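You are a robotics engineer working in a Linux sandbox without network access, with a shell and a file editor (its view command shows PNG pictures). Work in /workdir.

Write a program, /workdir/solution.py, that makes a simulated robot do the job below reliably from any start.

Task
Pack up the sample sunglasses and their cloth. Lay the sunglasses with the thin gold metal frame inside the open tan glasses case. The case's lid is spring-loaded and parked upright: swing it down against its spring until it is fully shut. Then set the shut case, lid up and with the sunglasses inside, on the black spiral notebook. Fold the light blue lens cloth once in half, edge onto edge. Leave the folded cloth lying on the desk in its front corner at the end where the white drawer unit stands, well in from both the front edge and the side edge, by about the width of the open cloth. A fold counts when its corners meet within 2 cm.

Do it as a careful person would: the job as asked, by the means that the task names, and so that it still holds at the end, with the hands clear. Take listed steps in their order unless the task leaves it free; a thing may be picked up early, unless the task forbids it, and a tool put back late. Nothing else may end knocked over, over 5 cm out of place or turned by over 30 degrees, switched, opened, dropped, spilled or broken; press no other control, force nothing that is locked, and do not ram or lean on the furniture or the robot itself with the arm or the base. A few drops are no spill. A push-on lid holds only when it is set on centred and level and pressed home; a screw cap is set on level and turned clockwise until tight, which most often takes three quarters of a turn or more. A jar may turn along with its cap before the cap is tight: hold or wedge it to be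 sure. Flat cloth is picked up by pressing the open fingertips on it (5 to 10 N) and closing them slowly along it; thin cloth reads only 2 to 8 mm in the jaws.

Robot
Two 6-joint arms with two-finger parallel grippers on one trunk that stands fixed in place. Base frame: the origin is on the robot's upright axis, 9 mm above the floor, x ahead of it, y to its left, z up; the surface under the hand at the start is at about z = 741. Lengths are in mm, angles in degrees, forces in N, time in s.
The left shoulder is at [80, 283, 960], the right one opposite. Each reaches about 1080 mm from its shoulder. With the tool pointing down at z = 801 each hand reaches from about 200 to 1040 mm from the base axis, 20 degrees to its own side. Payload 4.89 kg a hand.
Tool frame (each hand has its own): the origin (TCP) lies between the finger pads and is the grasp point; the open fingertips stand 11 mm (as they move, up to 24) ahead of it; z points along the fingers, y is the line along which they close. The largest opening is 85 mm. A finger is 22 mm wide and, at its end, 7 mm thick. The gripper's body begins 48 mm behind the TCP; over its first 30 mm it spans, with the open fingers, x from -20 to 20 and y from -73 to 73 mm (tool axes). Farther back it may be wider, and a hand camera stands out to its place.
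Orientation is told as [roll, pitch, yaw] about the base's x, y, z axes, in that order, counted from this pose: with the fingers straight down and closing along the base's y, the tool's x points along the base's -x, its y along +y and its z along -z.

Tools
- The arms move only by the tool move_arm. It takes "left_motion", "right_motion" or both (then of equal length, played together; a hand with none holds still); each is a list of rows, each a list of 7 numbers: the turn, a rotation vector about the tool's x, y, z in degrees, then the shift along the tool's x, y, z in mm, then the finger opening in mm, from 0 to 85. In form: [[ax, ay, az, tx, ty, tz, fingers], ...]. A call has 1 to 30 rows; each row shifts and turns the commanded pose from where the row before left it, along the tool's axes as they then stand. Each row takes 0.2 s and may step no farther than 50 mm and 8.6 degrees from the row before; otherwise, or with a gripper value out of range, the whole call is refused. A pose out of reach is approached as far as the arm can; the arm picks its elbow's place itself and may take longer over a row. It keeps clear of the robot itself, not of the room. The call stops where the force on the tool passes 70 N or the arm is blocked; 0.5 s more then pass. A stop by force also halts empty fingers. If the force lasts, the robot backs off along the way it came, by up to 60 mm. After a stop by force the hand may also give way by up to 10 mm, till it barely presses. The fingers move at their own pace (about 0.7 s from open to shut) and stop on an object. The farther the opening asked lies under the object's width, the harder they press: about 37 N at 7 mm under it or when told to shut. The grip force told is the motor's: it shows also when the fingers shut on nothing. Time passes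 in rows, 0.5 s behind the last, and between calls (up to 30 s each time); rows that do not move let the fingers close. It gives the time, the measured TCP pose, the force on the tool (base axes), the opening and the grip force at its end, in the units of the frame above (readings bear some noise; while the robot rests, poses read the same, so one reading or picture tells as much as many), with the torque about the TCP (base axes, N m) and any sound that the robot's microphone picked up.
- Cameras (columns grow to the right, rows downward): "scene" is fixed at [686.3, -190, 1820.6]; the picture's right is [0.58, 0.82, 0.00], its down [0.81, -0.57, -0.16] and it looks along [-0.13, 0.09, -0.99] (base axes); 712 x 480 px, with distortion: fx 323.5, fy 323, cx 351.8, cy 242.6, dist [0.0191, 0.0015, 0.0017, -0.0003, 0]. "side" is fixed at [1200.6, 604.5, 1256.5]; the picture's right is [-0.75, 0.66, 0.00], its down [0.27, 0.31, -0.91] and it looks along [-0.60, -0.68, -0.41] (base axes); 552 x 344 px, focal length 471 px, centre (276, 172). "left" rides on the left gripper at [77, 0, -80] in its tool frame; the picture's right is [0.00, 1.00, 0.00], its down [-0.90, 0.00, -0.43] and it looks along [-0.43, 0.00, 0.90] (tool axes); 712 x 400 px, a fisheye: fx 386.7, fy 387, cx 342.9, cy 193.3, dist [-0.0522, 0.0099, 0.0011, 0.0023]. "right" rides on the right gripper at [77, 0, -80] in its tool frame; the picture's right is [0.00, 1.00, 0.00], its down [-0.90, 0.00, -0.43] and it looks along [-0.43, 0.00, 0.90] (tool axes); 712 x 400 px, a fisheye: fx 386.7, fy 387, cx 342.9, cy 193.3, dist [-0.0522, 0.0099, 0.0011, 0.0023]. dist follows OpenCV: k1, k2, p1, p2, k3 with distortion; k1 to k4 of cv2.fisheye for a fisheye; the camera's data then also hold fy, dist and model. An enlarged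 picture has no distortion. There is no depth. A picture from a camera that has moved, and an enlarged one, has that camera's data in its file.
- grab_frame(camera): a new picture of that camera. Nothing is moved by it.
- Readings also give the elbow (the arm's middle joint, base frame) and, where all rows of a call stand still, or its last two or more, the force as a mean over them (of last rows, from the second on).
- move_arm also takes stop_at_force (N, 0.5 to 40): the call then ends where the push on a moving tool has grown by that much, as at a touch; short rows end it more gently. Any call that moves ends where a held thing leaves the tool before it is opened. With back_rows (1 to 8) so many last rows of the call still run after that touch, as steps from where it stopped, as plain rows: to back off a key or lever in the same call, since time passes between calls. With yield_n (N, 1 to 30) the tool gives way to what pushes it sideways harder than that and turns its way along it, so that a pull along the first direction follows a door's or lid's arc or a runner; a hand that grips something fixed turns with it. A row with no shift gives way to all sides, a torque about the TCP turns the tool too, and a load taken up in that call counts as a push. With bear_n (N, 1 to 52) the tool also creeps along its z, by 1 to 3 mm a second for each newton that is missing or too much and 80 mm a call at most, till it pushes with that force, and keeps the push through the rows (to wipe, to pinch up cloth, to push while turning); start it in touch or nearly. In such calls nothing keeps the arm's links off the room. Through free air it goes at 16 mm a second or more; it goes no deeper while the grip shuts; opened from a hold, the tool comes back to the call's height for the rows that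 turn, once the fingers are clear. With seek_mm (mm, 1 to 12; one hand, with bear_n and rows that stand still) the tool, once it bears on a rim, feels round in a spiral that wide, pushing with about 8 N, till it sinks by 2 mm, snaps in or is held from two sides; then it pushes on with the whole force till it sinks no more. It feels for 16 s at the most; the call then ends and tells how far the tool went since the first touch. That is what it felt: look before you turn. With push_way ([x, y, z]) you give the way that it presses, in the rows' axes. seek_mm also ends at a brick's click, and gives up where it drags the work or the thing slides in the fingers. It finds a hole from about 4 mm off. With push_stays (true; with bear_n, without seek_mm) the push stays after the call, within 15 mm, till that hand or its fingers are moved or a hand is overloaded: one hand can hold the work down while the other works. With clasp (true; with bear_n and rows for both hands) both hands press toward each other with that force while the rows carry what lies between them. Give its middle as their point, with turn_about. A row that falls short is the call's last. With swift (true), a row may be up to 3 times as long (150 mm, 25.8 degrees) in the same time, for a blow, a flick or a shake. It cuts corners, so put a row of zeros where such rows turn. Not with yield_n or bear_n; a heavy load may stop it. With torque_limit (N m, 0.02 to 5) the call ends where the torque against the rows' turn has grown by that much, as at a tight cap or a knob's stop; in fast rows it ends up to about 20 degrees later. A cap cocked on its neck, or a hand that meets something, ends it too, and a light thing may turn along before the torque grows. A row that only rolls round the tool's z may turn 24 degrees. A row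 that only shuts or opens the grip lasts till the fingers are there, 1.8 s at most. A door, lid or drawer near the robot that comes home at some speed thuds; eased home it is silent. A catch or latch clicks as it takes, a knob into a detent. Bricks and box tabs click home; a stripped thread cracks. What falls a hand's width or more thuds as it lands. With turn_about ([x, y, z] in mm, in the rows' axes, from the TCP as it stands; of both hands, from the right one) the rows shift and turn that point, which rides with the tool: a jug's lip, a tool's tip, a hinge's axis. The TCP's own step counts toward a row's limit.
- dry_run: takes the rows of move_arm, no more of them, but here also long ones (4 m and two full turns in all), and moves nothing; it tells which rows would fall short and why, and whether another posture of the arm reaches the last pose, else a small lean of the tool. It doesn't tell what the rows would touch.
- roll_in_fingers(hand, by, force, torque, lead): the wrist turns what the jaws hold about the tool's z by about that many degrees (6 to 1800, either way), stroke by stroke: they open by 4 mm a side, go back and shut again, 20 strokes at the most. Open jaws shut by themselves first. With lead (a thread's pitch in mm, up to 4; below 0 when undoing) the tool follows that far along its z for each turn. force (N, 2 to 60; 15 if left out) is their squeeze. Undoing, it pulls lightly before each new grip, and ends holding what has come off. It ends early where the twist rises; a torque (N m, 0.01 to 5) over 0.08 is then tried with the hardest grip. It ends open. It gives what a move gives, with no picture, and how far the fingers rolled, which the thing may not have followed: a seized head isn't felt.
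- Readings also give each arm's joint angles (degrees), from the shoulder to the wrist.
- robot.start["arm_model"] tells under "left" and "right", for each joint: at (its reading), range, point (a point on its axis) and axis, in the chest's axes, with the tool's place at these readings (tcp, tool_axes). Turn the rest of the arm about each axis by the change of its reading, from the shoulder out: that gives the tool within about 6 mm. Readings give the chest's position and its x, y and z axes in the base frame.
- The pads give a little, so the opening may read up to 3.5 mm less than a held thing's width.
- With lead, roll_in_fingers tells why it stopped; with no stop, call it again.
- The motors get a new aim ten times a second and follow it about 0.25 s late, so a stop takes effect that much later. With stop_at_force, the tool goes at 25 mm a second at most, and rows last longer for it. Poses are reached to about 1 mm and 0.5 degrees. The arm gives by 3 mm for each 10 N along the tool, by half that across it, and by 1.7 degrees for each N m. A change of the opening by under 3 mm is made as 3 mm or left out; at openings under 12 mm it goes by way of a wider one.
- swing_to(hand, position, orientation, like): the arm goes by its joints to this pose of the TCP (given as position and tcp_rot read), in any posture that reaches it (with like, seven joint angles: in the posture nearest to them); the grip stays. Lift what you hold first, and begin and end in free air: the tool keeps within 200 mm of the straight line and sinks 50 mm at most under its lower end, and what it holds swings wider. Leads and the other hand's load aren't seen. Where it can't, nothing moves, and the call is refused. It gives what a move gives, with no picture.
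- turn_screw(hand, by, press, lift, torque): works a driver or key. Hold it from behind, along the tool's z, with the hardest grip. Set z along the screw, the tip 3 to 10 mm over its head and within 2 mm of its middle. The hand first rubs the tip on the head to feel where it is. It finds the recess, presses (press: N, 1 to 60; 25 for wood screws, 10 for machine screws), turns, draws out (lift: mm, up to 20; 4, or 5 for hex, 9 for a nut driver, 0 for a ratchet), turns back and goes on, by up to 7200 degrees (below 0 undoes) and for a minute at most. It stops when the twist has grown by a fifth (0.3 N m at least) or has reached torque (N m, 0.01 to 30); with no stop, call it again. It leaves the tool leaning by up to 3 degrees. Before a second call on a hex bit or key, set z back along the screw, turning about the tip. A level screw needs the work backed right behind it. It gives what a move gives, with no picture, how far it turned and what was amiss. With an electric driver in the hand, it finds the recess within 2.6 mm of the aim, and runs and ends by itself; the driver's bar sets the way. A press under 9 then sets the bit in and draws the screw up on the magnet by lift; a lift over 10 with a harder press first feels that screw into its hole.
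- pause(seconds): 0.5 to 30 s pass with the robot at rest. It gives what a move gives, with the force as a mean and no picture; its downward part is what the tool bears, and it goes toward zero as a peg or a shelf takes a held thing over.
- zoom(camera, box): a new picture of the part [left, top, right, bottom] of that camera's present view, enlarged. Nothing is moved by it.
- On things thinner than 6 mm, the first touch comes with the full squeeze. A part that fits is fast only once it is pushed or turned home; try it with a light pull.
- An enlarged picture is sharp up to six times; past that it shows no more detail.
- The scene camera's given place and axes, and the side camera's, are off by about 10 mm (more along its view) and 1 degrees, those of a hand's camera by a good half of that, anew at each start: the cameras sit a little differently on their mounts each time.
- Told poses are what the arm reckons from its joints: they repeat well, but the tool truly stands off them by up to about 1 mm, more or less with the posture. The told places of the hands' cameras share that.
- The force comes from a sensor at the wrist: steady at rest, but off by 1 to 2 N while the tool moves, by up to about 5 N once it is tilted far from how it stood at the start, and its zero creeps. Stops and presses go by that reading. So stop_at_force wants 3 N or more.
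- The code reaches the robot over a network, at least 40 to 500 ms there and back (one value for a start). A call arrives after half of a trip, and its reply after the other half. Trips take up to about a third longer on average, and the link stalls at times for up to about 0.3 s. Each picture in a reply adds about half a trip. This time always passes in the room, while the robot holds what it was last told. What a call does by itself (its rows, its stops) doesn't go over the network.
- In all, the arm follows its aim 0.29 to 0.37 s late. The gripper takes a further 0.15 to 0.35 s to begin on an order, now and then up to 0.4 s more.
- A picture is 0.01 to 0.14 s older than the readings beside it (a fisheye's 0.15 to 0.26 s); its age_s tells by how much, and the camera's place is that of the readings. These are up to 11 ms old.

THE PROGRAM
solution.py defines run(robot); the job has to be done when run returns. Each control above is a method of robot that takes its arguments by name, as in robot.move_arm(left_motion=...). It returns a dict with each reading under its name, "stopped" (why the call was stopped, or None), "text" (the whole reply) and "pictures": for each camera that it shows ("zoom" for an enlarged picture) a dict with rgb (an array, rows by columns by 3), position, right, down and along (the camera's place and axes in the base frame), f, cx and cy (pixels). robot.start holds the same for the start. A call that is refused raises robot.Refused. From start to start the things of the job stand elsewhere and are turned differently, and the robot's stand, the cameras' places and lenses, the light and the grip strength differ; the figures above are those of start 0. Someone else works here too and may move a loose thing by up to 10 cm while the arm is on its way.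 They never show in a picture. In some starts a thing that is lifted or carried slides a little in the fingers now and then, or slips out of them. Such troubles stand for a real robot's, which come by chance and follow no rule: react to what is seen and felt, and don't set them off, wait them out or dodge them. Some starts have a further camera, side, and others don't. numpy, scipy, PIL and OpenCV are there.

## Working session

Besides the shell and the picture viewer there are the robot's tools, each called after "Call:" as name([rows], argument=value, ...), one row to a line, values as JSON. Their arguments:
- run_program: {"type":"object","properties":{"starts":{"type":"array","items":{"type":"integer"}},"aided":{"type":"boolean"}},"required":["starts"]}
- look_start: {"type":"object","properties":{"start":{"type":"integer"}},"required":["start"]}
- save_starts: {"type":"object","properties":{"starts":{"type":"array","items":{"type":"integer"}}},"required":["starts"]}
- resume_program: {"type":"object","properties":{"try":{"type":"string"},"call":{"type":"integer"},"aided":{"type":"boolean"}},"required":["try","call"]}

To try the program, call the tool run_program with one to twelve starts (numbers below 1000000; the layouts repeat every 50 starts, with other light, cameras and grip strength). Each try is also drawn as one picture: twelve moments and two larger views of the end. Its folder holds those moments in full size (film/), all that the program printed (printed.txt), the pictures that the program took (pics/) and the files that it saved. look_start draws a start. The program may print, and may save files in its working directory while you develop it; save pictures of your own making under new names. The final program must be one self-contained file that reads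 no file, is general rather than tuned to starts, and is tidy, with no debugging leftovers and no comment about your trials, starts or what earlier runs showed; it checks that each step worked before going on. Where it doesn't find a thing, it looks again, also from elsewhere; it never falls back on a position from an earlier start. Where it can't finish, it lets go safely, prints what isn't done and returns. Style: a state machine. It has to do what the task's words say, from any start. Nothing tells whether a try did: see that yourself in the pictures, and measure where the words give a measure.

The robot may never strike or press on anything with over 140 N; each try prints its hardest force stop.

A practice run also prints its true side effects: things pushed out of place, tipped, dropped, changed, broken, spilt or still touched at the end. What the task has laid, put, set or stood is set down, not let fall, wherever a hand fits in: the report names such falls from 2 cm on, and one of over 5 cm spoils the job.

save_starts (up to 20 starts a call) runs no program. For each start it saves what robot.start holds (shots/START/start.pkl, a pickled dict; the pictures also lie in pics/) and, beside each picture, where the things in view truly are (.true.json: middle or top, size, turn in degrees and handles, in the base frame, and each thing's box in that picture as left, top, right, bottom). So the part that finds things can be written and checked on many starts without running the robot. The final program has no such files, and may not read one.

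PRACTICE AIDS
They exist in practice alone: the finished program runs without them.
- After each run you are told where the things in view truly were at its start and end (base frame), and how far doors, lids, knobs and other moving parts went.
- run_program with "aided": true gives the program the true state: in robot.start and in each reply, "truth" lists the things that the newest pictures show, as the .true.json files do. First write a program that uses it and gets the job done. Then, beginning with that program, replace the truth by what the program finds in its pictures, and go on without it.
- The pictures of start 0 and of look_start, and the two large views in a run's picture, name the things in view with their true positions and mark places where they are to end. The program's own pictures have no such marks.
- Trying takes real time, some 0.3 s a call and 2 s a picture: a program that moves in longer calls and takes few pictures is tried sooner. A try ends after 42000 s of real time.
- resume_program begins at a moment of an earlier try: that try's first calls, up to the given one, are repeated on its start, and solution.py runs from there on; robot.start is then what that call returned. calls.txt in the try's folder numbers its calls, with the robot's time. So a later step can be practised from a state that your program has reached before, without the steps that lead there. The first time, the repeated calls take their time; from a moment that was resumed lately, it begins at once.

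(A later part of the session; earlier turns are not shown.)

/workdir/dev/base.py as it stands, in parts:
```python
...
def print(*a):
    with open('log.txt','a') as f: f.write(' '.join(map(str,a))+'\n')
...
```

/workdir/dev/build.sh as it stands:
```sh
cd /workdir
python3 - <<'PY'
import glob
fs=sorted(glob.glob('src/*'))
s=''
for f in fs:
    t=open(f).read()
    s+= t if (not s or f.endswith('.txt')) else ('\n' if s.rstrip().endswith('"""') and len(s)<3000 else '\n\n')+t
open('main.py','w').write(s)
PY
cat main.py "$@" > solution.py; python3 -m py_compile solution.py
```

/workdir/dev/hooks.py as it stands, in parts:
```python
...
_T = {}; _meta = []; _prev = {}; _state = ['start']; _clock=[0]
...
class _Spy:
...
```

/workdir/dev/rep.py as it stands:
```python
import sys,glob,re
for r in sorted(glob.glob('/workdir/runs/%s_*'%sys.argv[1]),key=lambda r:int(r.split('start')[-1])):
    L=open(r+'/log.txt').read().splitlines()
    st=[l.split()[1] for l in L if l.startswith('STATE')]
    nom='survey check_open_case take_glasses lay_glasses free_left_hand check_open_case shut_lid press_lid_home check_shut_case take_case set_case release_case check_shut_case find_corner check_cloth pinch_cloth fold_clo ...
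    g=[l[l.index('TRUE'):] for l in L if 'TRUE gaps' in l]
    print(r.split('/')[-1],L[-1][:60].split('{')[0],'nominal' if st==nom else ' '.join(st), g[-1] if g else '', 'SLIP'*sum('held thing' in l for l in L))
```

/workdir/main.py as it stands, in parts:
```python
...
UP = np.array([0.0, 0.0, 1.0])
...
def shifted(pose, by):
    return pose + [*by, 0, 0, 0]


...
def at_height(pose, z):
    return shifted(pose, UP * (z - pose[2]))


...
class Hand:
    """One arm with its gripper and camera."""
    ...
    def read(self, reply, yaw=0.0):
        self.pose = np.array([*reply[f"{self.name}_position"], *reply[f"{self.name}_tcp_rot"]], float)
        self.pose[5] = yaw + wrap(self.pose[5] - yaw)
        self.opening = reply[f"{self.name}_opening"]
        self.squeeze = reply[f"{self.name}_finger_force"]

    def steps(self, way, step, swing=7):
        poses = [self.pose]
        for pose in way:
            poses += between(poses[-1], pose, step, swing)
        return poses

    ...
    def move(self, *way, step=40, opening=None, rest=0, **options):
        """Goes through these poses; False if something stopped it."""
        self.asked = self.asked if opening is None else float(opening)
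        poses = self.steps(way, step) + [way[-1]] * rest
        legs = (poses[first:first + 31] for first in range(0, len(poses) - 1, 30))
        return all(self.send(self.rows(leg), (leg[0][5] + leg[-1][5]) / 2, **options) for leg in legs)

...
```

Call:
run_program(starts=[611,616,617,619,621,622,623,624,626,627,628,630])

```text
start 611: the program ran to its end; ended at 255 s after 123 calls; force stops 0; side effects: none; picture: runs/051_start611/film.png
truly, at the start (base frame, mm): gold sunglasses middle [321.0, 493.0, 772.0], turned -10.0 degrees; tan case top [495.0, 395.0, 758.0], turned -103.0 degrees; tan case lid middle [554.0, 381.0, 814.0], turned to 100.0 degrees (shut 0.0, open 100.0); tan glasses case middle [495.0, 395.0, 767.0], turned -103.0 degrees; notebook middle [438.0, 131.0, 762.0], turned 35.0 degrees; lens cloth middle [517.0, -76.0, 756.0], its own corners [[430.0, -16.0, 756.0], [457.0, -164.0, 756.0], [605.0, -136.0, 756.0], [577.0, 12.0, 756.0]], 100% lying open; desk right corner top [518.0, -81.0, 756.0], turned -83.0 degrees; gold sunglasses outer arm middle [335.0, 504.0, 758.0], turned to 1.2 degrees (shut 0.0, open 86.0); gold sunglasses inner arm middle [310.0, 506.0, 763.0], turned to -0.0 degrees (shut 0.0, open 86.0); eraser middle [696.0, 116.0, 762.0], turned -13.0 degrees; caliper slide middle [705.0, 10.0, 759.0], slid to 0.0 (shut 0.0, open 150.0); caliper middle [710.0, -58.0, 758.0], turned -83.0 degrees; black felt pen cap middle [734.0, 269.0, 762.0], turned -114.0 degrees
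truly, at the end (base frame, mm): gold sunglasses middle [413.0, 113.0, 787.0], turned -42.0 degrees; tan case top [420.0, 116.0, 771.0], turned 134.0 degrees; tan case lid middle [420.0, 116.0, 806.0], turned to -0.0 degrees (shut 0.0, open 100.0); tan glasses case middle [420.0, 116.0, 780.0], turned 134.0 degrees; notebook middle [420.0, 113.0, 762.0], turned 44.0 degrees; lens cloth middle [501.0, -82.0, 758.0], its own corners [[520.0, -3.0, 756.0], [554.0, -141.0, 756.0], [553.0, -147.0, 756.0], [520.0, -1.0, 756.0]], 52% lying open; desk right corner top [518.0, -81.0, 756.0], turned -83.0 degrees; gold sunglasses outer arm middle [432.0, 115.0, 774.0], turned to 1.3 degrees (shut 0.0, open 86.0); black felt pen cap middle [734.0, 269.0, 762.0], turned -114.0 degrees
truly, parts that move: tan case lid turns from 0 (shut) to 100 (open) degrees: 100 at the start, -0 to 100 on the way, -0 at the end; gold sunglasses outer arm turns from 0 (shut) to 86 (open) degrees: 1.2 at the start, 1.2 to 1.5 on the way, 1.3 at the end; gold sunglasses inner arm turns from 0 (shut) to 86 (open) degrees: -0 at the start, -0 to 0.1 on the way, -0 at the end; caliper slide slides from 0 (shut) to 150 (open) mm: 0 at the start, 0 to 0 on the way, 0 at the end; ruler roller turns from 0 (shut) to 360 (open) degrees: 0.1 at the start, 0.1 to 0.1 on the way, 0.1 at the end

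start 616: the program ran to its end; ended at 208 s after 102 calls; force stops 0; side effects: none; picture: runs/051_start616/film.png
truly, at the start (base frame, mm): gold sunglasses middle [379.0, 227.0, 758.0], turned 122.0 degrees; tan case top [575.0, 451.0, 744.0], turned -150.0 degrees; tan case lid middle [605.0, 398.0, 800.0], turned to 100.0 degrees (shut 0.0, open 100.0); tan glasses case middle [575.0, 451.0, 753.0], turned -150.0 degrees; notebook middle [527.0, 14.0, 748.0], turned -55.0 degrees; lens cloth middle [507.0, -213.0, 742.0], its own corners [[430.0, -140.0, 742.0], [434.0, -290.0, 742.0], [584.0, -286.0, 742.0], [580.0, -136.0, 742.0]], 100% lying open; desk right corner top [507.0, -218.0, 742.0], turned -92.0 degrees; eraser middle [714.0, -52.0, 748.0], turned -22.0 degrees; gold sunglasses outer arm middle [361.0, 230.0, 744.0], turned to 1.2 degrees (shut 0.0, open 86.0); gold sunglasses inner arm middle [376.0, 210.0, 749.0], turned to -0.0 degrees (shut 0.0, open 86.0); caliper slide middle [706.0, -158.0, 745.0], slid to 0.0 (shut 0.0, open 150.0); caliper middle [701.0, -225.0, 744.0], turned -92.0 degrees; black felt pen cap middle [776.0, 94.0, 748.0], turned -123.0 degrees
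truly, at the end (base frame, mm): gold sunglasses middle [531.0, 6.0, 773.0], turned -141.0 degrees; tan case top [528.0, 8.0, 757.0], turned -145.0 degrees; tan case lid middle [528.0, 8.0, 792.0], turned to -0.0 degrees (shut 0.0, open 100.0); tan glasses case middle [528.0, 8.0, 766.0], turned -145.0 degrees; notebook middle [527.0, 14.0, 748.0], turned -55.0 degrees; lens cloth middle [503.0, -213.0, 744.0], its own corners [[536.0, -140.0, 742.0], [543.0, -282.0, 742.0], [543.0, -287.0, 742.0], [536.0, -137.0, 742.0]], 53% lying open; desk right corner top [507.0, -218.0, 742.0], turned -92.0 degrees; caliper middle [701.0, -225.0, 744.0], turned -92.0 degrees; caliper slide middle [706.0, -158.0, 745.0], slid to 0.0 (shut 0.0, open 150.0)
truly, parts that move: tan case lid turns from 0 (shut) to 100 (open) degrees: 100 at the start, -0 to 100 on the way, -0 at the end; gold sunglasses outer arm turns from 0 (shut) to 86 (open) degrees: 1.2 at the start, 1.2 to 1.6 on the way, 1.3 at the end; gold sunglasses inner arm turns from 0 (shut) to 86 (open) degrees: -0 at the start, -0 to -0 on the way, -0 at the end; caliper slide slides from 0 (shut) to 150 (open) mm: 0 at the start, 0 to 0 on the way, 0 at the end; ruler roller turns from 0 (shut) to 360 (open) degrees: 0.1 at the start, 0.1 to 0.1 on the way, 0.1 at the end

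start 617: the program ran to its end; ended at 192 s after 101 calls; force stops 0; side effects: none; picture: runs/051_start617/film.png
truly, at the start (base frame, mm): gold sunglasses middle [395.0, 520.0, 767.0], turned 172.0 degrees; tan case top [501.0, 310.0, 753.0], turned -154.0 degrees; tan case lid middle [527.0, 255.0, 809.0], turned to 100.0 degrees (shut 0.0, open 100.0); tan glasses case middle [501.0, 310.0, 762.0], turned -154.0 degrees; notebook middle [453.0, 71.0, 757.0], turned -60.0 degrees; lens cloth middle [522.0, -136.0, 751.0], its own corners [[437.0, -72.0, 751.0], [458.0, -221.0, 751.0], [607.0, -199.0, 751.0], [585.0, -51.0, 751.0]], 100% lying open; desk right corner top [522.0, -141.0, 751.0], turned -86.0 degrees; gold sunglasses inner arm middle [406.0, 507.0, 758.0], turned to -0.0 degrees (shut 0.0, open 86.0); gold sunglasses outer arm middle [381.0, 508.0, 754.0], turned to 1.2 degrees (shut 0.0, open 86.0); caliper slide middle [713.0, -58.0, 754.0], slid to 0.0 (shut 0.0, open 150.0); eraser middle [709.0, 48.0, 757.0], turned -16.0 degrees; caliper middle [716.0, -126.0, 753.0], turned -86.0 degrees; black felt pen middle [874.0, 555.0, 756.0], turned -44.0 degrees; black felt pen cap middle [754.0, 200.0, 758.0], turned -116.0 degrees; ruler roller middle [866.0, 312.0, 760.0], turned to 0.1 degrees (shut 0.0, open 360.0); rolling ruler middle [883.0, 324.0, 761.0], turned -56.0 degrees
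truly, at the end (base frame, mm): gold sunglasses middle [455.0, 67.0, 783.0], turned -148.0 degrees; tan case top [451.0, 68.0, 766.0], turned -150.0 degrees; tan case lid middle [451.0, 68.0, 801.0], turned to -0.0 degrees (shut 0.0, open 100.0); tan glasses case middle [451.0, 68.0, 775.0], turned -150.0 degrees; notebook middle [453.0, 71.0, 757.0], turned -60.0 degrees; lens cloth middle [510.0, -137.0, 753.0], its own corners [[534.0, -60.0, 751.0], [558.0, -201.0, 752.0], [559.0, -204.0, 751.0], [532.0, -57.0, 751.0]], 53% lying open; desk right corner top [522.0, -141.0, 751.0], turned -86.0 degrees
truly, parts that move: tan case lid turns from 0 (shut) to 100 (open) degrees: 100 at the start, -0 to 100 on the way, -0 at the end; gold sunglasses inner arm turns from 0 (shut) to 86 (open) degrees: -0 at the start, -0 to 0.1 on the way, -0 at the end; gold sunglasses outer arm turns from 0 (shut) to 86 (open) degrees: 1.2 at the start, 1.2 to 1.5 on the way, 1.2 at the end; caliper slide slides from 0 (shut) to 150 (open) mm: 0 at the start, 0 to 0 on the way, 0 at the end; ruler roller turns from 0 (shut) to 360 (open) degrees: 0.1 at the start, 0.1 to 0.1 on the way, 0.1 at the end

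start 619: the program ran to its end; ended at 208 s after 102 calls; force stops 0; side effects: none; picture: runs/051_start619/film.png
truly, at the start (base frame, mm): gold sunglasses middle [438.0, 250.0, 773.0], turned -73.0 degrees; tan case top [595.0, 317.0, 759.0], turned -158.0 degrees; tan case lid middle [618.0, 260.0, 815.0], turned to 100.0 degrees (shut 0.0, open 100.0); tan glasses case middle [595.0, 317.0, 768.0], turned -158.0 degrees; notebook middle [423.0, -25.0, 763.0], turned 122.0 degrees; lens cloth middle [501.0, -237.0, 757.0], its own corners [[426.0, -163.0, 757.0], [427.0, -313.0, 757.0], [577.0, -312.0, 757.0], [576.0, -162.0, 757.0]], 100% lying open; desk right corner top [501.0, -242.0, 757.0], turned -94.0 degrees; gold sunglasses inner arm middle [445.0, 266.0, 764.0], turned to -0.0 degrees (shut 0.0, open 86.0); gold sunglasses outer arm middle [455.0, 243.0, 759.0], turned to 1.2 degrees (shut 0.0, open 86.0); caliper slide middle [702.0, -187.0, 760.0], slid to 0.0 (shut 0.0, open 150.0); caliper middle [695.0, -254.0, 759.0], turned -94.0 degrees; eraser middle [712.0, -81.0, 763.0], turned -24.0 degrees; black felt pen cap middle [777.0, 63.0, 763.0], turned -124.0 degrees
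truly, at the end (base frame, mm): gold sunglasses middle [423.0, -26.0, 788.0], turned 32.0 degrees; tan case top [420.0, -24.0, 772.0], turned -149.0 degrees; tan case lid middle [420.0, -24.0, 807.0], turned to -0.0 degrees (shut 0.0, open 100.0); tan glasses case middle [420.0, -24.0, 781.0], turned -149.0 degrees; notebook middle [423.0, -25.0, 763.0], turned 122.0 degrees; lens cloth middle [496.0, -239.0, 759.0], its own corners [[531.0, -167.0, 757.0], [535.0, -308.0, 757.0], [534.0, -313.0, 757.0], [531.0, -163.0, 757.0]], 52% lying open; desk right corner top [501.0, -242.0, 757.0], turned -94.0 degrees; caliper middle [695.0, -254.0, 759.0], turned -94.0 degrees; caliper slide middle [702.0, -187.0, 760.0], slid to 0.0 (shut 0.0, open 150.0)
truly, parts that move: tan case lid turns from 0 (shut) to 100 (open) degrees: 100 at the start, -0 to 100 on the way, -0 at the end; gold sunglasses inner arm turns from 0 (shut) to 86 (open) degrees: -0 at the start, -0 to -0 on the way, -0 at the end; gold sunglasses outer arm turns from 0 (shut) to 86 (open) degrees: 1.2 at the start, 1.2 to 1.6 on the way, 1.3 at the end; caliper slide slides from 0 (shut) to 150 (open) mm: 0 at the start, 0 to 0 on the way, 0 at the end; ruler roller turns from 0 (shut) to 360 (open) degrees: 0.1 at the start, 0.1 to 0.1 on the way, 0.1 at the end

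start 621: the program ran to its end; ended at 198 s after 106 calls; force stops 0; side effects: none; picture: runs/051_start621/film.png
truly, at the start (base frame, mm): gold sunglasses middle [346.0, 389.0, 763.0], turned -168.0 degrees; tan case top [487.0, 265.0, 749.0], turned -157.0 degrees; tan case lid middle [511.0, 208.0, 805.0], turned to 100.0 degrees (shut 0.0, open 100.0); tan glasses case middle [487.0, 265.0, 758.0], turned -157.0 degrees; notebook middle [504.0, 64.0, 753.0], turned -86.0 degrees; lens cloth middle [516.0, -136.0, 747.0], its own corners [[430.0, -74.0, 747.0], [453.0, -222.0, 747.0], [601.0, -199.0, 747.0], [579.0, -51.0, 747.0]], 100% lying open; desk right corner top [516.0, -141.0, 747.0], turned -85.0 degrees; caliper slide middle [707.0, -57.0, 750.0], slid to 0.0 (shut 0.0, open 150.0); gold sunglasses inner arm middle [361.0, 381.0, 754.0], turned to -0.0 degrees (shut 0.0, open 86.0); eraser middle [701.0, 49.0, 753.0], turned -15.0 degrees; caliper middle [710.0, -125.0, 749.0], turned -85.0 degrees; gold sunglasses outer arm middle [337.0, 373.0, 750.0], turned to 1.2 degrees (shut 0.0, open 86.0); black felt pen cap middle [745.0, 201.0, 754.0], turned -115.0 degrees
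truly, at the end (base frame, mm): gold sunglasses middle [506.0, 59.0, 779.0], turned -171.0 degrees; tan case top [505.0, 64.0, 762.0], turned -176.0 degrees; tan case lid middle [505.0, 64.0, 797.0], turned to -0.0 degrees (shut 0.0, open 100.0); tan glasses case middle [505.0, 64.0, 771.0], turned -176.0 degrees; notebook middle [504.0, 64.0, 753.0], turned -86.0 degrees; lens cloth middle [507.0, -139.0, 749.0], its own corners [[531.0, -62.0, 748.0], [553.0, -204.0, 748.0], [554.0, -208.0, 747.0], [531.0, -60.0, 747.0]], 53% lying open; desk right corner top [516.0, -141.0, 747.0], turned -85.0 degrees; black felt pen cap middle [745.0, 201.0, 754.0], turned -115.0 degrees
truly, parts that move: tan case lid turns from 0 (shut) to 100 (open) degrees: 100 at the start, -0 to 100 on the way, -0 at the end; caliper slide slides from 0 (shut) to 150 (open) mm: 0 at the start, 0 to 0 on the way, 0 at the end; gold sunglasses inner arm turns from 0 (shut) to 86 (open) degrees: -0 at the start, -0 to -0 on the way, -0 at the end; gold sunglasses outer arm turns from 0 (shut) to 86 (open) degrees: 1.2 at the start, 1.1 to 1.5 on the way, 1.2 at the end; ruler roller turns from 0 (shut) to 360 (open) degrees: 0.1 at the start, 0.1 to 0.1 on the way, 0.1 at the end

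start 622: the program ran to its end; ended at 212 s after 107 calls; force stops 0; side effects: none; picture: runs/051_start622/film.png
truly, at the start (base frame, mm): gold sunglasses middle [376.0, 379.0, 768.0], turned -95.0 degrees; tan case top [514.0, 268.0, 754.0], turned -136.0 degrees; tan case lid middle [556.0, 224.0, 810.0], turned to 100.0 degrees (shut 0.0, open 100.0); tan glasses case middle [514.0, 268.0, 763.0], turned -136.0 degrees; notebook middle [461.0, 70.0, 758.0], turned -103.0 degrees; lens cloth middle [457.0, -161.0, 752.0], its own corners [[378.0, -91.0, 752.0], [386.0, -240.0, 752.0], [536.0, -232.0, 752.0], [528.0, -82.0, 752.0]], 100% lying open; desk right corner top [457.0, -166.0, 752.0], turned -91.0 degrees; caliper slide middle [655.0, -101.0, 755.0], slid to 0.0 (shut 0.0, open 150.0); caliper middle [651.0, -168.0, 754.0], turned -91.0 degrees; eraser middle [660.0, 5.0, 758.0], turned -21.0 degrees; gold sunglasses inner arm middle [389.0, 391.0, 759.0], turned to -0.0 degrees (shut 0.0, open 86.0); gold sunglasses outer arm middle [389.0, 366.0, 754.0], turned to 1.2 degrees (shut 0.0, open 86.0); black felt pen cap middle [717.0, 153.0, 758.0], turned -121.0 degrees
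truly, at the end (base frame, mm): gold sunglasses middle [457.0, 67.0, 783.0], turned 173.0 degrees; tan case top [459.0, 69.0, 767.0], turned 166.0 degrees; tan case lid middle [459.0, 69.0, 802.0], turned to -0.0 degrees (shut 0.0, open 100.0); tan glasses case middle [459.0, 69.0, 776.0], turned 166.0 degrees; notebook middle [461.0, 70.0, 758.0], turned -103.0 degrees; lens cloth middle [454.0, -162.0, 753.0], its own corners [[485.0, -88.0, 752.0], [495.0, -230.0, 752.0], [495.0, -234.0, 752.0], [484.0, -85.0, 752.0]], 53% lying open; desk right corner top [457.0, -166.0, 752.0], turned -91.0 degrees; caliper middle [651.0, -168.0, 754.0], turned -91.0 degrees
truly, parts that move: tan case lid turns from 0 (shut) to 100 (open) degrees: 100 at the start, -0 to 100 on the way, -0 at the end; caliper slide slides from 0 (shut) to 150 (open) mm: 0 at the start, 0 to 0 on the way, 0 at the end; gold sunglasses inner arm turns from 0 (shut) to 86 (open) degrees: -0 at the start, -0 to -0 on the way, -0 at the end; gold sunglasses outer arm turns from 0 (shut) to 86 (open) degrees: 1.2 at the start, 0.9 to 1.6 on the way, 1.3 at the end; ruler roller turns from 0 (shut) to 360 (open) degrees: 0.1 at the start, 0.1 to 0.1 on the way, 0.1 at the end

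start 623: the program ran to its end; ended at 195 s after 101 calls; force stops 0; side effects: none; picture: runs/051_start623/film.png
truly, at the start (base frame, mm): gold sunglasses middle [391.0, 453.0, 769.0], turned -179.0 degrees; tan case top [468.0, 277.0, 755.0], turned -165.0 degrees; tan case lid middle [484.0, 218.0, 811.0], turned to 100.0 degrees (shut 0.0, open 100.0); tan glasses case middle [468.0, 277.0, 764.0], turned -165.0 degrees; notebook middle [457.0, -13.0, 759.0], turned 66.0 degrees; lens cloth middle [500.0, -222.0, 753.0], its own corners [[423.0, -149.0, 753.0], [427.0, -299.0, 753.0], [577.0, -295.0, 753.0], [573.0, -145.0, 753.0]], 100% lying open; desk right corner top [500.0, -227.0, 753.0], turned -92.0 degrees; eraser middle [707.0, -61.0, 759.0], turned -22.0 degrees; caliper slide middle [699.0, -167.0, 756.0], slid to 0.0 (shut 0.0, open 150.0); caliper middle [694.0, -234.0, 755.0], turned -92.0 degrees; black felt pen cap middle [769.0, 85.0, 759.0], turned -123.0 degrees; gold sunglasses inner arm middle [404.0, 442.0, 760.0], turned to -0.0 degrees (shut 0.0, open 86.0); gold sunglasses outer arm middle [379.0, 439.0, 755.0], turned to 1.2 degrees (shut 0.0, open 86.0); ruler roller middle [893.0, 184.0, 762.0], turned to 0.1 degrees (shut 0.0, open 360.0)
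truly, at the end (base frame, mm): gold sunglasses middle [455.0, -17.0, 785.0], turned 164.0 degrees; tan case top [456.0, -12.0, 768.0], turned 156.0 degrees; tan case lid middle [456.0, -12.0, 803.0], turned to -0.0 degrees (shut 0.0, open 100.0); tan glasses case middle [456.0, -12.0, 777.0], turned 156.0 degrees; notebook middle [457.0, -13.0, 759.0], turned 66.0 degrees; lens cloth middle [492.0, -223.0, 755.0], its own corners [[526.0, -150.0, 753.0], [531.0, -293.0, 754.0], [531.0, -297.0, 753.0], [525.0, -147.0, 753.0]], 53% lying open; desk right corner top [500.0, -227.0, 753.0], turned -92.0 degrees; caliper middle [694.0, -234.0, 755.0], turned -92.0 degrees; caliper slide middle [699.0, -167.0, 756.0], slid to 0.0 (shut 0.0, open 150.0)
truly, parts that move: tan case lid turns from 0 (shut) to 100 (open) degrees: 100 at the start, -0 to 100 on the way, -0 at the end; caliper slide slides from 0 (shut) to 150 (open) mm: 0 at the start, 0 to 0 on the way, 0 at the end; gold sunglasses inner arm turns from 0 (shut) to 86 (open) degrees: -0 at the start, -0 to 0.1 on the way, -0 at the end; gold sunglasses outer arm turns from 0 (shut) to 86 (open) degrees: 1.2 at the start, 1.2 to 1.5 on the way, 1.3 at the end; ruler roller turns from 0 (shut) to 360 (open) degrees: 0.1 at the start, 0.1 to 0.1 on the way, 0.1 at the end

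start 624: the program ran to its end; ended at 249 s after 103 calls; force stops 0; side effects: none; picture: runs/051_start624/film.png
truly, at the start (base frame, mm): gold sunglasses middle [349.0, 160.0, 775.0], turned 110.0 degrees; tan case top [511.0, 351.0, 761.0], turned -141.0 degrees; tan case lid middle [550.0, 304.0, 817.0], turned to 100.0 degrees (shut 0.0, open 100.0); tan glasses case middle [511.0, 351.0, 770.0], turned -141.0 degrees; notebook middle [543.0, 110.0, 765.0], turned -174.0 degrees; lens cloth middle [542.0, -87.0, 759.0], its own corners [[455.0, -27.0, 759.0], [482.0, -174.0, 759.0], [629.0, -147.0, 759.0], [602.0, 0.0, 759.0]], 100% lying open; desk right corner top [542.0, -92.0, 759.0], turned -84.0 degrees; caliper slide middle [730.0, -2.0, 762.0], slid to 0.0 (shut 0.0, open 150.0); caliper middle [735.0, -69.0, 761.0], turned -84.0 degrees; eraser middle [722.0, 104.0, 765.0], turned -14.0 degrees; black felt pen middle [866.0, 617.0, 764.0], turned -42.0 degrees; gold sunglasses inner arm middle [343.0, 144.0, 766.0], turned to -0.0 degrees (shut 0.0, open 86.0); gold sunglasses outer arm middle [332.0, 167.0, 761.0], turned to 1.2 degrees (shut 0.0, open 86.0); ruler roller middle [868.0, 374.0, 768.0], turned to 0.1 degrees (shut 0.0, open 360.0); rolling ruler middle [885.0, 387.0, 769.0], turned -54.0 degrees; sunglasses sketch middle [842.0, 718.0, 759.0], its own corners [[666.0, 730.0, 759.0], [786.0, 550.0, 759.0], [1018.0, 705.0, 759.0], [898.0, 885.0, 759.0]], 100% lying open
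truly, at the end (base frame, mm): gold sunglasses middle [548.0, 110.0, 790.0], turned -81.0 degrees; tan case top [541.0, 108.0, 774.0], turned -84.0 degrees; tan case lid middle [541.0, 108.0, 809.0], turned to -0.0 degrees (shut 0.0, open 100.0); tan glasses case middle [541.0, 108.0, 783.0], turned -84.0 degrees; notebook middle [543.0, 110.0, 765.0], turned -174.0 degrees; lens cloth middle [533.0, -89.0, 760.0], its own corners [[555.0, -11.0, 759.0], [582.0, -152.0, 759.0], [583.0, -156.0, 759.0], [554.0, -8.0, 759.0]], 52% lying open; desk right corner top [542.0, -92.0, 759.0], turned -84.0 degrees; gold sunglasses inner arm middle [557.0, 124.0, 782.0], turned to -0.0 degrees (shut 0.0, open 86.0); gold sunglasses outer arm middle [563.0, 100.0, 777.0], turned to 1.3 degrees (shut 0.0, open 86.0); black felt pen cap middle [761.0, 257.0, 765.0], turned -114.0 degrees
truly, parts that move: tan case lid turns from 0 (shut) to 100 (open) degrees: 100 at the start, -0 to 100 on the way, -0 at the end; caliper slide slides from 0 (shut) to 150 (open) mm: 0 at the start, 0 to 0 on the way, 0 at the end; gold sunglasses inner arm turns from 0 (shut) to 86 (open) degrees: -0 at the start, -0 to 0.1 on the way, -0 at the end; gold sunglasses outer arm turns from 0 (shut) to 86 (open) degrees: 1.2 at the start, 1.2 to 1.9 on the way, 1.3 at the end; ruler roller turns from 0 (shut) to 360 (open) degrees: 0.1 at the start, 0.1 to 0.1 on the way, 0.1 at the end

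start 626: the program ran to its end; ended at 203 s after 102 calls; force stops 0; side effects: none; picture: runs/051_start626/film.png
truly, at the start (base frame, mm): gold sunglasses middle [314.0, 75.0, 757.0], turned 84.0 degrees; tan case top [528.0, 420.0, 743.0], turned -120.0 degrees; tan case lid middle [581.0, 390.0, 799.0], turned to 100.0 degrees (shut 0.0, open 100.0); tan glasses case middle [528.0, 420.0, 752.0], turned -120.0 degrees; notebook middle [437.0, 56.0, 747.0], turned 0.0 degrees; lens cloth middle [463.0, -166.0, 741.0], its own corners [[382.0, -97.0, 741.0], [394.0, -246.0, 741.0], [544.0, -235.0, 741.0], [532.0, -85.0, 741.0]], 100% lying open; desk right corner top [463.0, -171.0, 741.0], turned -89.0 degrees; caliper slide middle [659.0, -100.0, 744.0], slid to 0.0 (shut 0.0, open 150.0); eraser middle [662.0, 6.0, 747.0], turned -19.0 degrees; caliper middle [657.0, -168.0, 743.0], turned -89.0 degrees; black felt pen cap middle [716.0, 155.0, 747.0], turned -120.0 degrees; black felt pen middle [858.0, 502.0, 746.0], turned -48.0 degrees; gold sunglasses inner arm middle [301.0, 63.0, 748.0], turned to -0.0 degrees (shut 0.0, open 86.0); ruler roller middle [835.0, 260.0, 750.0], turned to 0.1 degrees (shut 0.0, open 360.0); rolling ruler middle [853.0, 270.0, 751.0], turned -60.0 degrees; gold sunglasses outer arm middle [301.0, 88.0, 743.0], turned to 1.2 degrees (shut 0.0, open 86.0)
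truly, at the end (base frame, mm): gold sunglasses middle [440.0, 57.0, 772.0], turned 92.0 degrees; tan case top [439.0, 56.0, 756.0], turned -90.0 degrees; tan case lid middle [439.0, 56.0, 791.0], turned to -0.0 degrees (shut 0.0, open 100.0); tan glasses case middle [439.0, 56.0, 765.0], turned -90.0 degrees; notebook middle [437.0, 56.0, 747.0], turned 0.0 degrees; lens cloth middle [457.0, -166.0, 743.0], its own corners [[487.0, -92.0, 741.0], [498.0, -235.0, 741.0], [499.0, -238.0, 741.0], [487.0, -89.0, 741.0]], 52% lying open; desk right corner top [463.0, -171.0, 741.0], turned -89.0 degrees; caliper middle [657.0, -168.0, 743.0], turned -89.0 degrees
truly, parts that move: tan case lid turns from 0 (shut) to 100 (open) degrees: 100 at the start, -0 to 100 on the way, -0 at the end; caliper slide slides from 0 (shut) to 150 (open) mm: 0 at the start, 0 to 0 on the way, 0 at the end; gold sunglasses inner arm turns from 0 (shut) to 86 (open) degrees: -0 at the start, -0 to -0 on the way, -0 at the end; ruler roller turns from 0 (shut) to 360 (open) degrees: 0.1 at the start, 0.1 to 0.1 on the way, 0.1 at the end; gold sunglasses outer arm turns from 0 (shut) to 86 (open) degrees: 1.2 at the start, 1.2 to 1.5 on the way, 1.2 at the end

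start 627: the program ran to its end; ended at 212 s after 101 calls; force stops 0; side effects: none; picture: runs/051_start627/film.png
truly, at the start (base frame, mm): gold sunglasses middle [410.0, 355.0, 773.0], turned 15.0 degrees; tan case top [538.0, 190.0, 759.0], turned -138.0 degrees; tan case lid middle [579.0, 145.0, 815.0], turned to 100.0 degrees (shut 0.0, open 100.0); tan glasses case middle [538.0, 190.0, 768.0], turned -138.0 degrees; notebook middle [507.0, -29.0, 763.0], turned 108.0 degrees; lens cloth middle [467.0, -237.0, 757.0], its own corners [[391.0, -163.0, 757.0], [394.0, -313.0, 757.0], [544.0, -310.0, 757.0], [541.0, -160.0, 757.0]], 100% lying open; desk right corner top [467.0, -242.0, 757.0], turned -93.0 degrees; caliper middle [661.0, -250.0, 759.0], turned -93.0 degrees; caliper slide middle [667.0, -183.0, 760.0], slid to 0.0 (shut 0.0, open 150.0); eraser middle [675.0, -77.0, 763.0], turned -23.0 degrees; ruler roller middle [862.0, 167.0, 766.0], turned to 0.1 degrees (shut 0.0, open 360.0); rolling ruler middle [881.0, 176.0, 767.0], turned -63.0 degrees; black felt pen middle [899.0, 407.0, 762.0], turned -51.0 degrees; black felt pen cap middle [738.0, 68.0, 763.0], turned -123.0 degrees; sports frame study sheet middle [937.0, 216.0, 757.0], its own corners [[798.0, 326.0, 758.0], [796.0, 110.0, 757.0], [1075.0, 106.0, 757.0], [1078.0, 322.0, 757.0]], 100% lying open; gold sunglasses outer arm middle [418.0, 372.0, 759.0], turned to 1.2 degrees (shut 0.0, open 86.0)
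truly, at the end (base frame, mm): gold sunglasses middle [509.0, -32.0, 788.0], turned 21.0 degrees; tan case top [503.0, -28.0, 772.0], turned -162.0 degrees; tan case lid middle [503.0, -28.0, 807.0], turned to -0.0 degrees (shut 0.0, open 100.0); tan glasses case middle [503.0, -28.0, 781.0], turned -162.0 degrees; notebook middle [507.0, -29.0, 763.0], turned 108.0 degrees; lens cloth middle [463.0, -238.0, 759.0], its own corners [[498.0, -165.0, 757.0], [502.0, -308.0, 757.0], [502.0, -312.0, 757.0], [498.0, -162.0, 757.0]], 52% lying open; desk right corner top [467.0, -242.0, 757.0], turned -93.0 degrees; caliper middle [661.0, -250.0, 759.0], turned -93.0 degrees; caliper slide middle [667.0, -183.0, 760.0], slid to 0.0 (shut 0.0, open 150.0)
truly, parts that move: tan case lid turns from 0 (shut) to 100 (open) degrees: 100 at the start, -0 to 100 on the way, -0 at the end; caliper slide slides from 0 (shut) to 150 (open) mm: 0 at the start, 0 to 0 on the way, 0 at the end; ruler roller turns from 0 (shut) to 360 (open) degrees: 0.1 at the start, 0.1 to 0.1 on the way, 0.1 at the end; gold sunglasses outer arm turns from 0 (shut) to 86 (open) degrees: 1.2 at the start, 1.2 to 1.5 on the way, 1.2 at the end; gold sunglasses inner arm turns from 0 (shut) to 86 (open) degrees: -0 at the start, -0 to -0 on the way, -0 at the end

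start 628: the program ran to its end; ended at 209 s after 105 calls; force stops 0; side effects: none; picture: runs/051_start628/film.png
truly, at the start (base frame, mm): gold sunglasses middle [289.0, 281.0, 770.0], turned 130.0 degrees; tan case top [502.0, 211.0, 756.0], turned -111.0 degrees; tan case lid middle [559.0, 190.0, 812.0], turned to 100.0 degrees (shut 0.0, open 100.0); tan glasses case middle [502.0, 211.0, 765.0], turned -111.0 degrees; notebook middle [337.0, -31.0, 760.0], turned -89.0 degrees; lens cloth middle [450.0, -227.0, 754.0], its own corners [[368.0, -160.0, 754.0], [384.0, -309.0, 754.0], [533.0, -294.0, 754.0], [517.0, -144.0, 754.0]], 100% lying open; desk right corner top [451.0, -232.0, 754.0], turned -88.0 degrees; caliper slide middle [645.0, -156.0, 757.0], slid to 0.0 (shut 0.0, open 150.0); caliper middle [644.0, -224.0, 756.0], turned -88.0 degrees; eraser middle [644.0, -50.0, 760.0], turned -18.0 degrees; black felt pen cap middle [695.0, 100.0, 760.0], turned -118.0 degrees; ruler roller middle [810.0, 209.0, 763.0], turned to 0.1 degrees (shut 0.0, open 360.0); rolling ruler middle [828.0, 219.0, 764.0], turned -59.0 degrees; gold sunglasses inner arm middle [288.0, 264.0, 761.0], turned to -0.0 degrees (shut 0.0, open 86.0); black felt pen middle [827.0, 451.0, 759.0], turned -46.0 degrees; sports frame study sheet middle [880.0, 264.0, 754.0], its own corners [[733.0, 361.0, 755.0], [749.0, 146.0, 754.0], [1027.0, 166.0, 754.0], [1012.0, 381.0, 754.0]], 100% lying open
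truly, at the end (base frame, mm): gold sunglasses middle [332.0, -38.0, 785.0], turned -172.0 degrees; tan case top [335.0, -32.0, 769.0], turned -179.0 degrees; tan case lid middle [335.0, -32.0, 804.0], turned to -0.0 degrees (shut 0.0, open 100.0); tan glasses case middle [335.0, -32.0, 778.0], turned -179.0 degrees; notebook middle [337.0, -31.0, 760.0], turned -89.0 degrees; lens cloth middle [448.0, -228.0, 756.0], its own corners [[475.0, -152.0, 754.0], [492.0, -294.0, 754.0], [493.0, -298.0, 754.0], [474.0, -149.0, 754.0]], 53% lying open; desk right corner top [451.0, -232.0, 754.0], turned -88.0 degrees; caliper middle [644.0, -224.0, 756.0], turned -88.0 degrees; caliper slide middle [645.0, -156.0, 757.0], slid to 0.0 (shut 0.0, open 150.0)
truly, parts that move: tan case lid turns from 0 (shut) to 100 (open) degrees: 100 at the start, -0 to 100 on the way, -0 at the end; caliper slide slides from 0 (shut) to 150 (open) mm: 0 at the start, 0 to 0 on the way, 0 at the end; ruler roller turns from 0 (shut) to 360 (open) degrees: 0.1 at the start, 0.1 to 0.1 on the way, 0.1 at the end; gold sunglasses inner arm turns from 0 (shut) to 86 (open) degrees: -0 at the start, -0 to -0 on the way, -0 at the end; gold sunglasses outer arm turns from 0 (shut) to 86 (open) degrees: 1.2 at the start, 1.2 to 1.5 on the way, 1.3 at the end

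start 630: the program ran to its end; ended at 195 s after 102 calls; force stops 0; side effects: none; picture: runs/051_start630/film.png
truly, at the start (base frame, mm): gold sunglasses middle [342.0, 390.0, 766.0], turned 109.0 degrees; tan case top [397.0, 217.0, 752.0], turned -148.0 degrees; tan case lid middle [430.0, 165.0, 808.0], turned to 100.0 degrees (shut 0.0, open 100.0); tan glasses case middle [397.0, 217.0, 761.0], turned -148.0 degrees; notebook middle [457.0, -32.0, 756.0], turned -174.0 degrees; lens cloth middle [455.0, -232.0, 750.0], its own corners [[377.0, -159.0, 750.0], [382.0, -309.0, 750.0], [532.0, -304.0, 750.0], [527.0, -155.0, 750.0]], 100% lying open; desk right corner top [455.0, -237.0, 750.0], turned -92.0 degrees; eraser middle [661.0, -69.0, 756.0], turned -22.0 degrees; caliper slide middle [654.0, -176.0, 753.0], slid to 0.0 (shut 0.0, open 150.0); caliper middle [648.0, -243.0, 752.0], turned -92.0 degrees; black felt pen cap middle [722.0, 76.0, 756.0], turned -122.0 degrees; black felt pen middle [880.0, 417.0, 755.0], turned -51.0 degrees; ruler roller middle [845.0, 176.0, 759.0], turned to 0.1 degrees (shut 0.0, open 360.0); rolling ruler middle [864.0, 186.0, 760.0], turned -63.0 degrees; sports frame study sheet middle [919.0, 226.0, 750.0], its own corners [[780.0, 334.0, 751.0], [779.0, 118.0, 750.0], [1059.0, 118.0, 750.0], [1059.0, 334.0, 750.0]], 100% lying open; sunglasses sketch middle [871.0, 519.0, 750.0], its own corners [[698.0, 558.0, 750.0], [790.0, 362.0, 750.0], [1043.0, 481.0, 750.0], [951.0, 677.0, 750.0]], 100% lying open
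truly, at the end (base frame, mm): gold sunglasses middle [460.0, -35.0, 781.0], turned -83.0 degrees; tan case top [455.0, -37.0, 765.0], turned -84.0 degrees; tan case lid middle [455.0, -37.0, 800.0], turned to -0.0 degrees (shut 0.0, open 100.0); tan glasses case middle [455.0, -37.0, 774.0], turned -84.0 degrees; notebook middle [457.0, -32.0, 756.0], turned -174.0 degrees; lens cloth middle [448.0, -233.0, 752.0], its own corners [[482.0, -159.0, 750.0], [488.0, -302.0, 750.0], [488.0, -306.0, 750.0], [482.0, -156.0, 750.0]], 53% lying open; desk right corner top [455.0, -237.0, 750.0], turned -92.0 degrees; caliper middle [648.0, -243.0, 752.0], turned -92.0 degrees; caliper slide middle [654.0, -176.0, 753.0], slid to 0.0 (shut 0.0, open 150.0)
truly, parts that move: tan case lid turns from 0 (shut) to 100 (open) degrees: 100 at the start, -0 to 100 on the way, -0 at the end; caliper slide slides from 0 (shut) to 150 (open) mm: 0 at the start, 0 to 0 on the way, 0 at the end; ruler roller turns from 0 (shut) to 360 (open) degrees: 0.1 at the start, 0.1 to 0.1 on the way, 0.1 at the end; gold sunglasses inner arm turns from 0 (shut) to 86 (open) degrees: -0 at the start, -0 to 0.1 on the way, -0 at the end; gold sunglasses outer arm turns from 0 (shut) to 86 (open) degrees: 1.2 at the start, 1.2 to 1.5 on the way, 1.2 at the end
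```

```bash
cd /workdir && python3 dev/rep.py 051
```

```text
051_start611 END 255.2  survey check_open_case take_glasses lay_glasses free_left_hand check_open_case shut_lid press_lid_home check_shut_case take_case set_case release_case check_shut_case take_case set_case release_case check_shut_case find_corner check_cloth pinch_cloth fold_cloth release_cloth check_cloth check_corners check_shut_case  SLIP
051_start616 END 207.8  nominal  
051_start617 END 192.1  nominal  
051_start619 END 208.2  nominal  
051_start621 END 198.4  nominal  
051_start622 END 211.8  survey check_open_case take_glasses lay_glasses free_left_hand check_open_case centre_glasses check_open_case shut_lid press_lid_home check_shut_case take_case set_case release_case check_shut_case find_corner check_cloth pinch_cloth fold_cloth release_cloth check_cloth check_corners check_shut_case  
051_start623 END 195.4  nominal  
051_start624 END 248.8  nominal  
051_start626 END 203.4  nominal  
051_start627 END 211.5  nominal  
051_start628 END 209.1  nominal  
051_start630 END 195.2  nominal  
```

```bash
cd /workdir && awk '/STATE check_shut_case/,/STATE find_corner/' runs/051_start611/log.txt | cut -c1-190 | head -64
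```

```text
STATE check_shut_case desk 756.9 100 
  111.7 l [470.0, 400.0, 906.7] [0.0, 0.0, -12.4] F [-0.6, 0.2, -0.3] open 40.0 0.1  
  114.4 l [488.5, 131.9, 977.4] [0.0, 16.9, -0.2] F [-1.0, 1.4, 0.1] open 85.2 0.1  
   pic 14
   find shut case None
   find notebook [439.4 131.9 756.9] 125.0 score 0.97 
  117.9 l [544.5, 395.7, 977.5] [0.0, 17.2, -0.1] F [-1.0, 0.6, 0.4] open 85.2 0.1  
   pic 15
   find shut case [505.7 391.3 756.9] 77.1 score 0.92 
   find shut case [503.5 385.5 769.9] 75.6 score 0.84 
STATE take_case desk 756.9 100 
  123.0 r [439.4, -99.4, 1087.8] [0.2, -25.1, 89.8] F [1.8, 0.4, -0.8] open 85.2 0.0  
  126.8 l [505.7, 390.7, 921.5] [-0.2, -0.2, 77.3] F [-0.6, 0.3, 0.6] open 85.2 0.0  
   pic 16
   find shut case [505.  391.6 756.9] 76.9 score 0.95 
  129.6 l [505.0, 391.5, 836.7] [0.0, -0.1, 76.7] F [-0.3, 0.1, 0.1] open 85.2 0.1  
   pic 17
   find shut case [505.6 394.6 756.9] 76.8 score 0.99 
  131.5 l [505.4, 394.1, 821.3] [0.3, 0.3, 76.7] F [-0.4, 0.0, 0.4] open 85.2 0.0  
  135.3 l [505.7, 394.5, 780.5] [0.0, -0.1, 76.7] F [-0.5, 0.0, 0.6] open 85.2 0.0 {'stop_at_force': 5} 
  137.6 l [505.7, 394.4, 780.7] [0.0, -0.1, 76.7] F [-0.6, -0.3, 1.2] open 76.8 23.0  
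  139.6 l [505.0, 394.5, 811.4] [0.0, -0.1, 76.7] F [-0.3, -0.3, -1.5] open 76.8 23.0  
STATE set_case desk 756.9 100 
  143.3 l [475.3, 270.2, 814.6] [0.1, -0.1, 14.5] F [-0.6, 0.2, 1.5] open 68.4 0.0  stopped in row 10 (left hand): the held thing left the tool; the comma
STATE release_case desk 756.9 100 
  147.3 l [475.7, 270.7, 814.8] [0.1, -0.2, 14.7] F [-0.3, 0.1, 0.7] open 85.2 0.0  
  149.5 l [475.3, 271.1, 859.5] [0.1, -0.2, 14.7] F [-0.5, -0.8, 0.1] open 85.2 0.1  
STATE check_shut_case desk 756.9 100 
  150.9 l [475.5, 271.2, 907.4] [0.0, -0.2, 14.7] F [-0.5, -0.2, -0.1] open 85.2 0.0  
  153.2 l [489.6, 131.5, 977.8] [-0.1, 17.2, 0.0] F [-0.4, 1.3, -0.1] open 85.2 0.1  
   pic 18
   find shut case [490.9 269.6 769.9] 31.8 score 0.94 
   find notebook [421.7 114.  756.9] 133.6 score 0.91 
  156.1 l [526.0, 270.8, 977.6] [-0.1, 17.2, 0.0] F [-0.3, 0.2, -0.1] open 85.2 0.1  
   pic 19
   find shut case [493.4 279.3 756.9] 33.8 score 0.87 
   find shut case [497.5 278.6 769.9] 33.3 score 0.74 
STATE take_case desk 756.9 100 
  158.7 r [422.1, -115.9, 1088.5] [0.2, -25.1, 89.7] F [1.8, 1.0, -0.9] open 85.2 0.0  
  161.3 l [493.6, 279.6, 921.5] [-0.1, -0.2, 33.7] F [-0.4, -0.3, 0.5] open 85.2 0.0  
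   pic 20
   find shut case [492.7 280.6 756.9] 32.4 score 0.89 
  163.9 l [492.4, 280.5, 835.7] [0.1, 0.0, 32.4] F [-0.4, 0.0, 0.2] open 85.2 0.0  
   pic 21
   find shut case [493.7 281.2 756.9] 32.4 score 0.88 
  165.8 l [494.1, 281.1, 821.9] [0.1, 0.0, 32.4] F [-0.1, -0.1, 0.5] open 85.2 0.0  
  169.7 l [494.6, 281.1, 781.4] [0.1, 0.0, 32.4] F [-0.7, 0.0, 0.5] open 85.2 0.0 {'stop_at_force': 5} 
  172.1 l [494.4, 281.1, 781.5] [-0.1, 0.0, 32.4] F [-0.9, -0.5, 0.5] open 76.8 23.6  
  174.1 l [494.4, 281.2, 811.1] [-0.2, 0.0, 32.4] F [-0.1, -0.7, -1.7] open 76.8 23.0  
STATE set_case desk 756.9 100 
  178.1 l [420.8, 113.5, 811.5] [-0.2, 0.0, -46.3] F [-0.5, 0.7, -0.9] open 76.8 22.9  
   pic 22
   find notebook [423.2 107.6 756.9] 134.1 score 0.55 
  181.8 l [421.5, 114.1, 794.3] [-0.1, 0.0, -46.3] F [-0.6, -1.0, 0.2] open 76.8 23.3 {'stop_at_force': 6} stopped in row 11 (left hand): the force on the tool changed by as muc
STATE release_case desk 756.9 100 
  183.9 l [421.5, 114.1, 794.3] [-0.1, 0.0, -46.3] F [-1.0, -0.8, 0.7] open 85.2 0.0  
  186.1 l [421.4, 114.1, 839.4] [-0.1, 0.0, -46.3] F [-0.4, -0.3, -0.3] open 85.2 0.0  
STATE check_shut_case desk 756.9 100 
  187.7 l [421.4, 114.1, 906.8] [-0.1, 0.0, -46.3] F [-0.2, 0.0, -0.2] open 85.2 0.1  
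  190.7 l [471.9, 113.3, 977.7] [0.2, 16.8, -0.3] F [-0.9, 0.4, -0.8] open 85.2 0.1  
   pic 23
   find shut case [419.9 115.3 769.9] 133.7 score 0.96 
   find notebook [421.6 114.3 756.9] 133.3 score 0.98 
  192.9 l [471.4, 114.3, 977.7] [-0.1, 17.2, 0.2] F [-0.7, 0.9, -0.1] open 85.2 0.1  
```

```bash
cd /workdir && grep -E " (137.6|139.6) s" runs/051_start611/calls.txt; cat > dev/x1.py <<'EOF'

def run(robot):
    robot=_Spy(robot); h=Hand(robot,'left'); h.read(robot.start,77); h.asked=68
    RISE,STEP=0,20
    if RISE: h.move(shifted(h.pose,UP*RISE),step=8)
    goal=np.array([439.4,131.9,811.4+RISE,0,0,-55])
    poses=h.steps([goal],STEP)[1:]
    for i in range(0,len(poses),2):
        ok=h.move(*poses[i:i+2]); robot.grab_frame(camera='scene')
        t=_T['tan glasses case']; print(h.pose,h.opening,ok,t['centre'],t['yaw'],t['tilt'],_T['notebook']['centre'])
        if not ok: break
EOF
bash dev/build.sh dev/hooks.py dev/x1.py
```

```text
65 137.6 s move_arm
66 139.6 s move_arm
```

```bash
cd /workdir && cat > dev/x1.py <<'EOF'

def run(robot):
    robot=_Spy(robot); h=Hand(robot,'left'); h.read(robot.start,77); h.asked=68
    RISE,STEP=9,20
    h.move(at_height(h.pose,811.4+RISE),step=8,rest=1)
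    goal=np.array([439.4,131.9,811.4+RISE,0,0,-55])
    ok=h.move(goal,step=STEP,rest=1); robot.grab_frame(camera='scene')
    t=_T['tan glasses case']; print(h.pose,h.opening,ok,t['centre'],t['yaw'],t['tilt'],_T['notebook']['centre'])
EOF
bash dev/build.sh dev/hooks.py dev/x1.py
```

```text
(no output)
```

Call:
resume_program(try="051_start611", call=65, aided=true)

```text
start 611: the program ran to its end; ended at 144 s after 4 calls; force stops 0; side effects: tan glasses case was let fall 4 cm into its place; picture: runs/052_start611/film.png
truly, at the start (base frame, mm): gold sunglasses middle [321.0, 493.0, 772.0], turned -10.0 degrees; tan case top [495.0, 395.0, 758.0], turned -103.0 degrees; tan case lid middle [554.0, 381.0, 814.0], turned to 100.0 degrees (shut 0.0, open 100.0); tan glasses case middle [495.0, 395.0, 767.0], turned -103.0 degrees; notebook middle [438.0, 131.0, 762.0], turned 35.0 degrees; lens cloth middle [517.0, -76.0, 756.0], its own corners [[430.0, -16.0, 756.0], [457.0, -164.0, 756.0], [605.0, -136.0, 756.0], [577.0, 12.0, 756.0]], 100% lying open; desk right corner top [518.0, -81.0, 756.0], turned -83.0 degrees; gold sunglasses outer arm middle [335.0, 504.0, 758.0], turned to 1.2 degrees (shut 0.0, open 86.0); gold sunglasses inner arm middle [310.0, 506.0, 763.0], turned to -0.0 degrees (shut 0.0, open 86.0); eraser middle [696.0, 116.0, 762.0], turned -13.0 degrees; caliper slide middle [705.0, 10.0, 759.0], slid to 0.0 (shut 0.0, open 150.0); caliper middle [710.0, -58.0, 758.0], turned -83.0 degrees; black felt pen cap middle [734.0, 269.0, 762.0], turned -114.0 degrees
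truly, at the end (base frame, mm): gold sunglasses middle [506.0, 357.0, 774.0], turned 69.0 degrees; tan case top [499.0, 362.0, 758.0], turned -119.0 degrees; tan case lid middle [499.0, 362.0, 793.0], turned to -0.0 degrees (shut 0.0, open 100.0); tan glasses case middle [499.0, 362.0, 767.0], turned -119.0 degrees; notebook middle [438.0, 131.0, 762.0], turned 35.0 degrees; lens cloth middle [517.0, -76.0, 756.0], its own corners [[430.0, -16.0, 756.0], [457.0, -164.0, 756.0], [605.0, -136.0, 756.0], [577.0, 12.0, 756.0]], 100% lying open; desk right corner top [518.0, -81.0, 756.0], turned -83.0 degrees; gold sunglasses inner arm middle [491.0, 349.0, 766.0], turned to -0.0 degrees (shut 0.0, open 86.0); gold sunglasses outer arm middle [497.0, 373.0, 761.0], turned to 1.3 degrees (shut 0.0, open 86.0); black felt pen cap middle [734.0, 269.0, 762.0], turned -114.0 degrees; eraser middle [696.0, 116.0, 762.0], turned -13.0 degrees; ruler roller middle [841.0, 387.0, 765.0], turned to 0.1 degrees (shut 0.0, open 360.0); rolling ruler middle [858.0, 399.0, 766.0], turned -54.0 degrees; caliper slide middle [705.0, 10.0, 759.0], slid to 0.0 (shut 0.0, open 150.0); caliper middle [710.0, -58.0, 758.0], turned -83.0 degrees; sports frame study sheet middle [907.0, 447.0, 756.0], its own corners [[752.0, 533.0, 757.0], [785.0, 320.0, 756.0], [1061.0, 362.0, 756.0], [1028.0, 575.0, 756.0]], 100% lying open
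truly, parts that move: tan case lid turns from 0 (shut) to 100 (open) degrees: 100 at the start, -0 to 100 on the way, -0 at the end; gold sunglasses outer arm turns from 0 (shut) to 86 (open) degrees: 1.2 at the start, 1.2 to 1.5 on the way, 1.3 at the end; gold sunglasses inner arm turns from 0 (shut) to 86 (open) degrees: -0 at the start, -0 to 0.1 on the way, -0 at the end; caliper slide slides from 0 (shut) to 150 (open) mm: 0 at the start, 0 to 0 on the way, 0 at the end; ruler roller turns from 0 (shut) to 360 (open) degrees: 0.1 at the start, 0.1 to 0.1 on the way, 0.1 at the end
[489.  327.9 821.1  -0.2  -0.2  43.5] 68.4 False [499.0, 362.0, 767.0] -119.0 0 [438.0, 131.0, 762.0]
```

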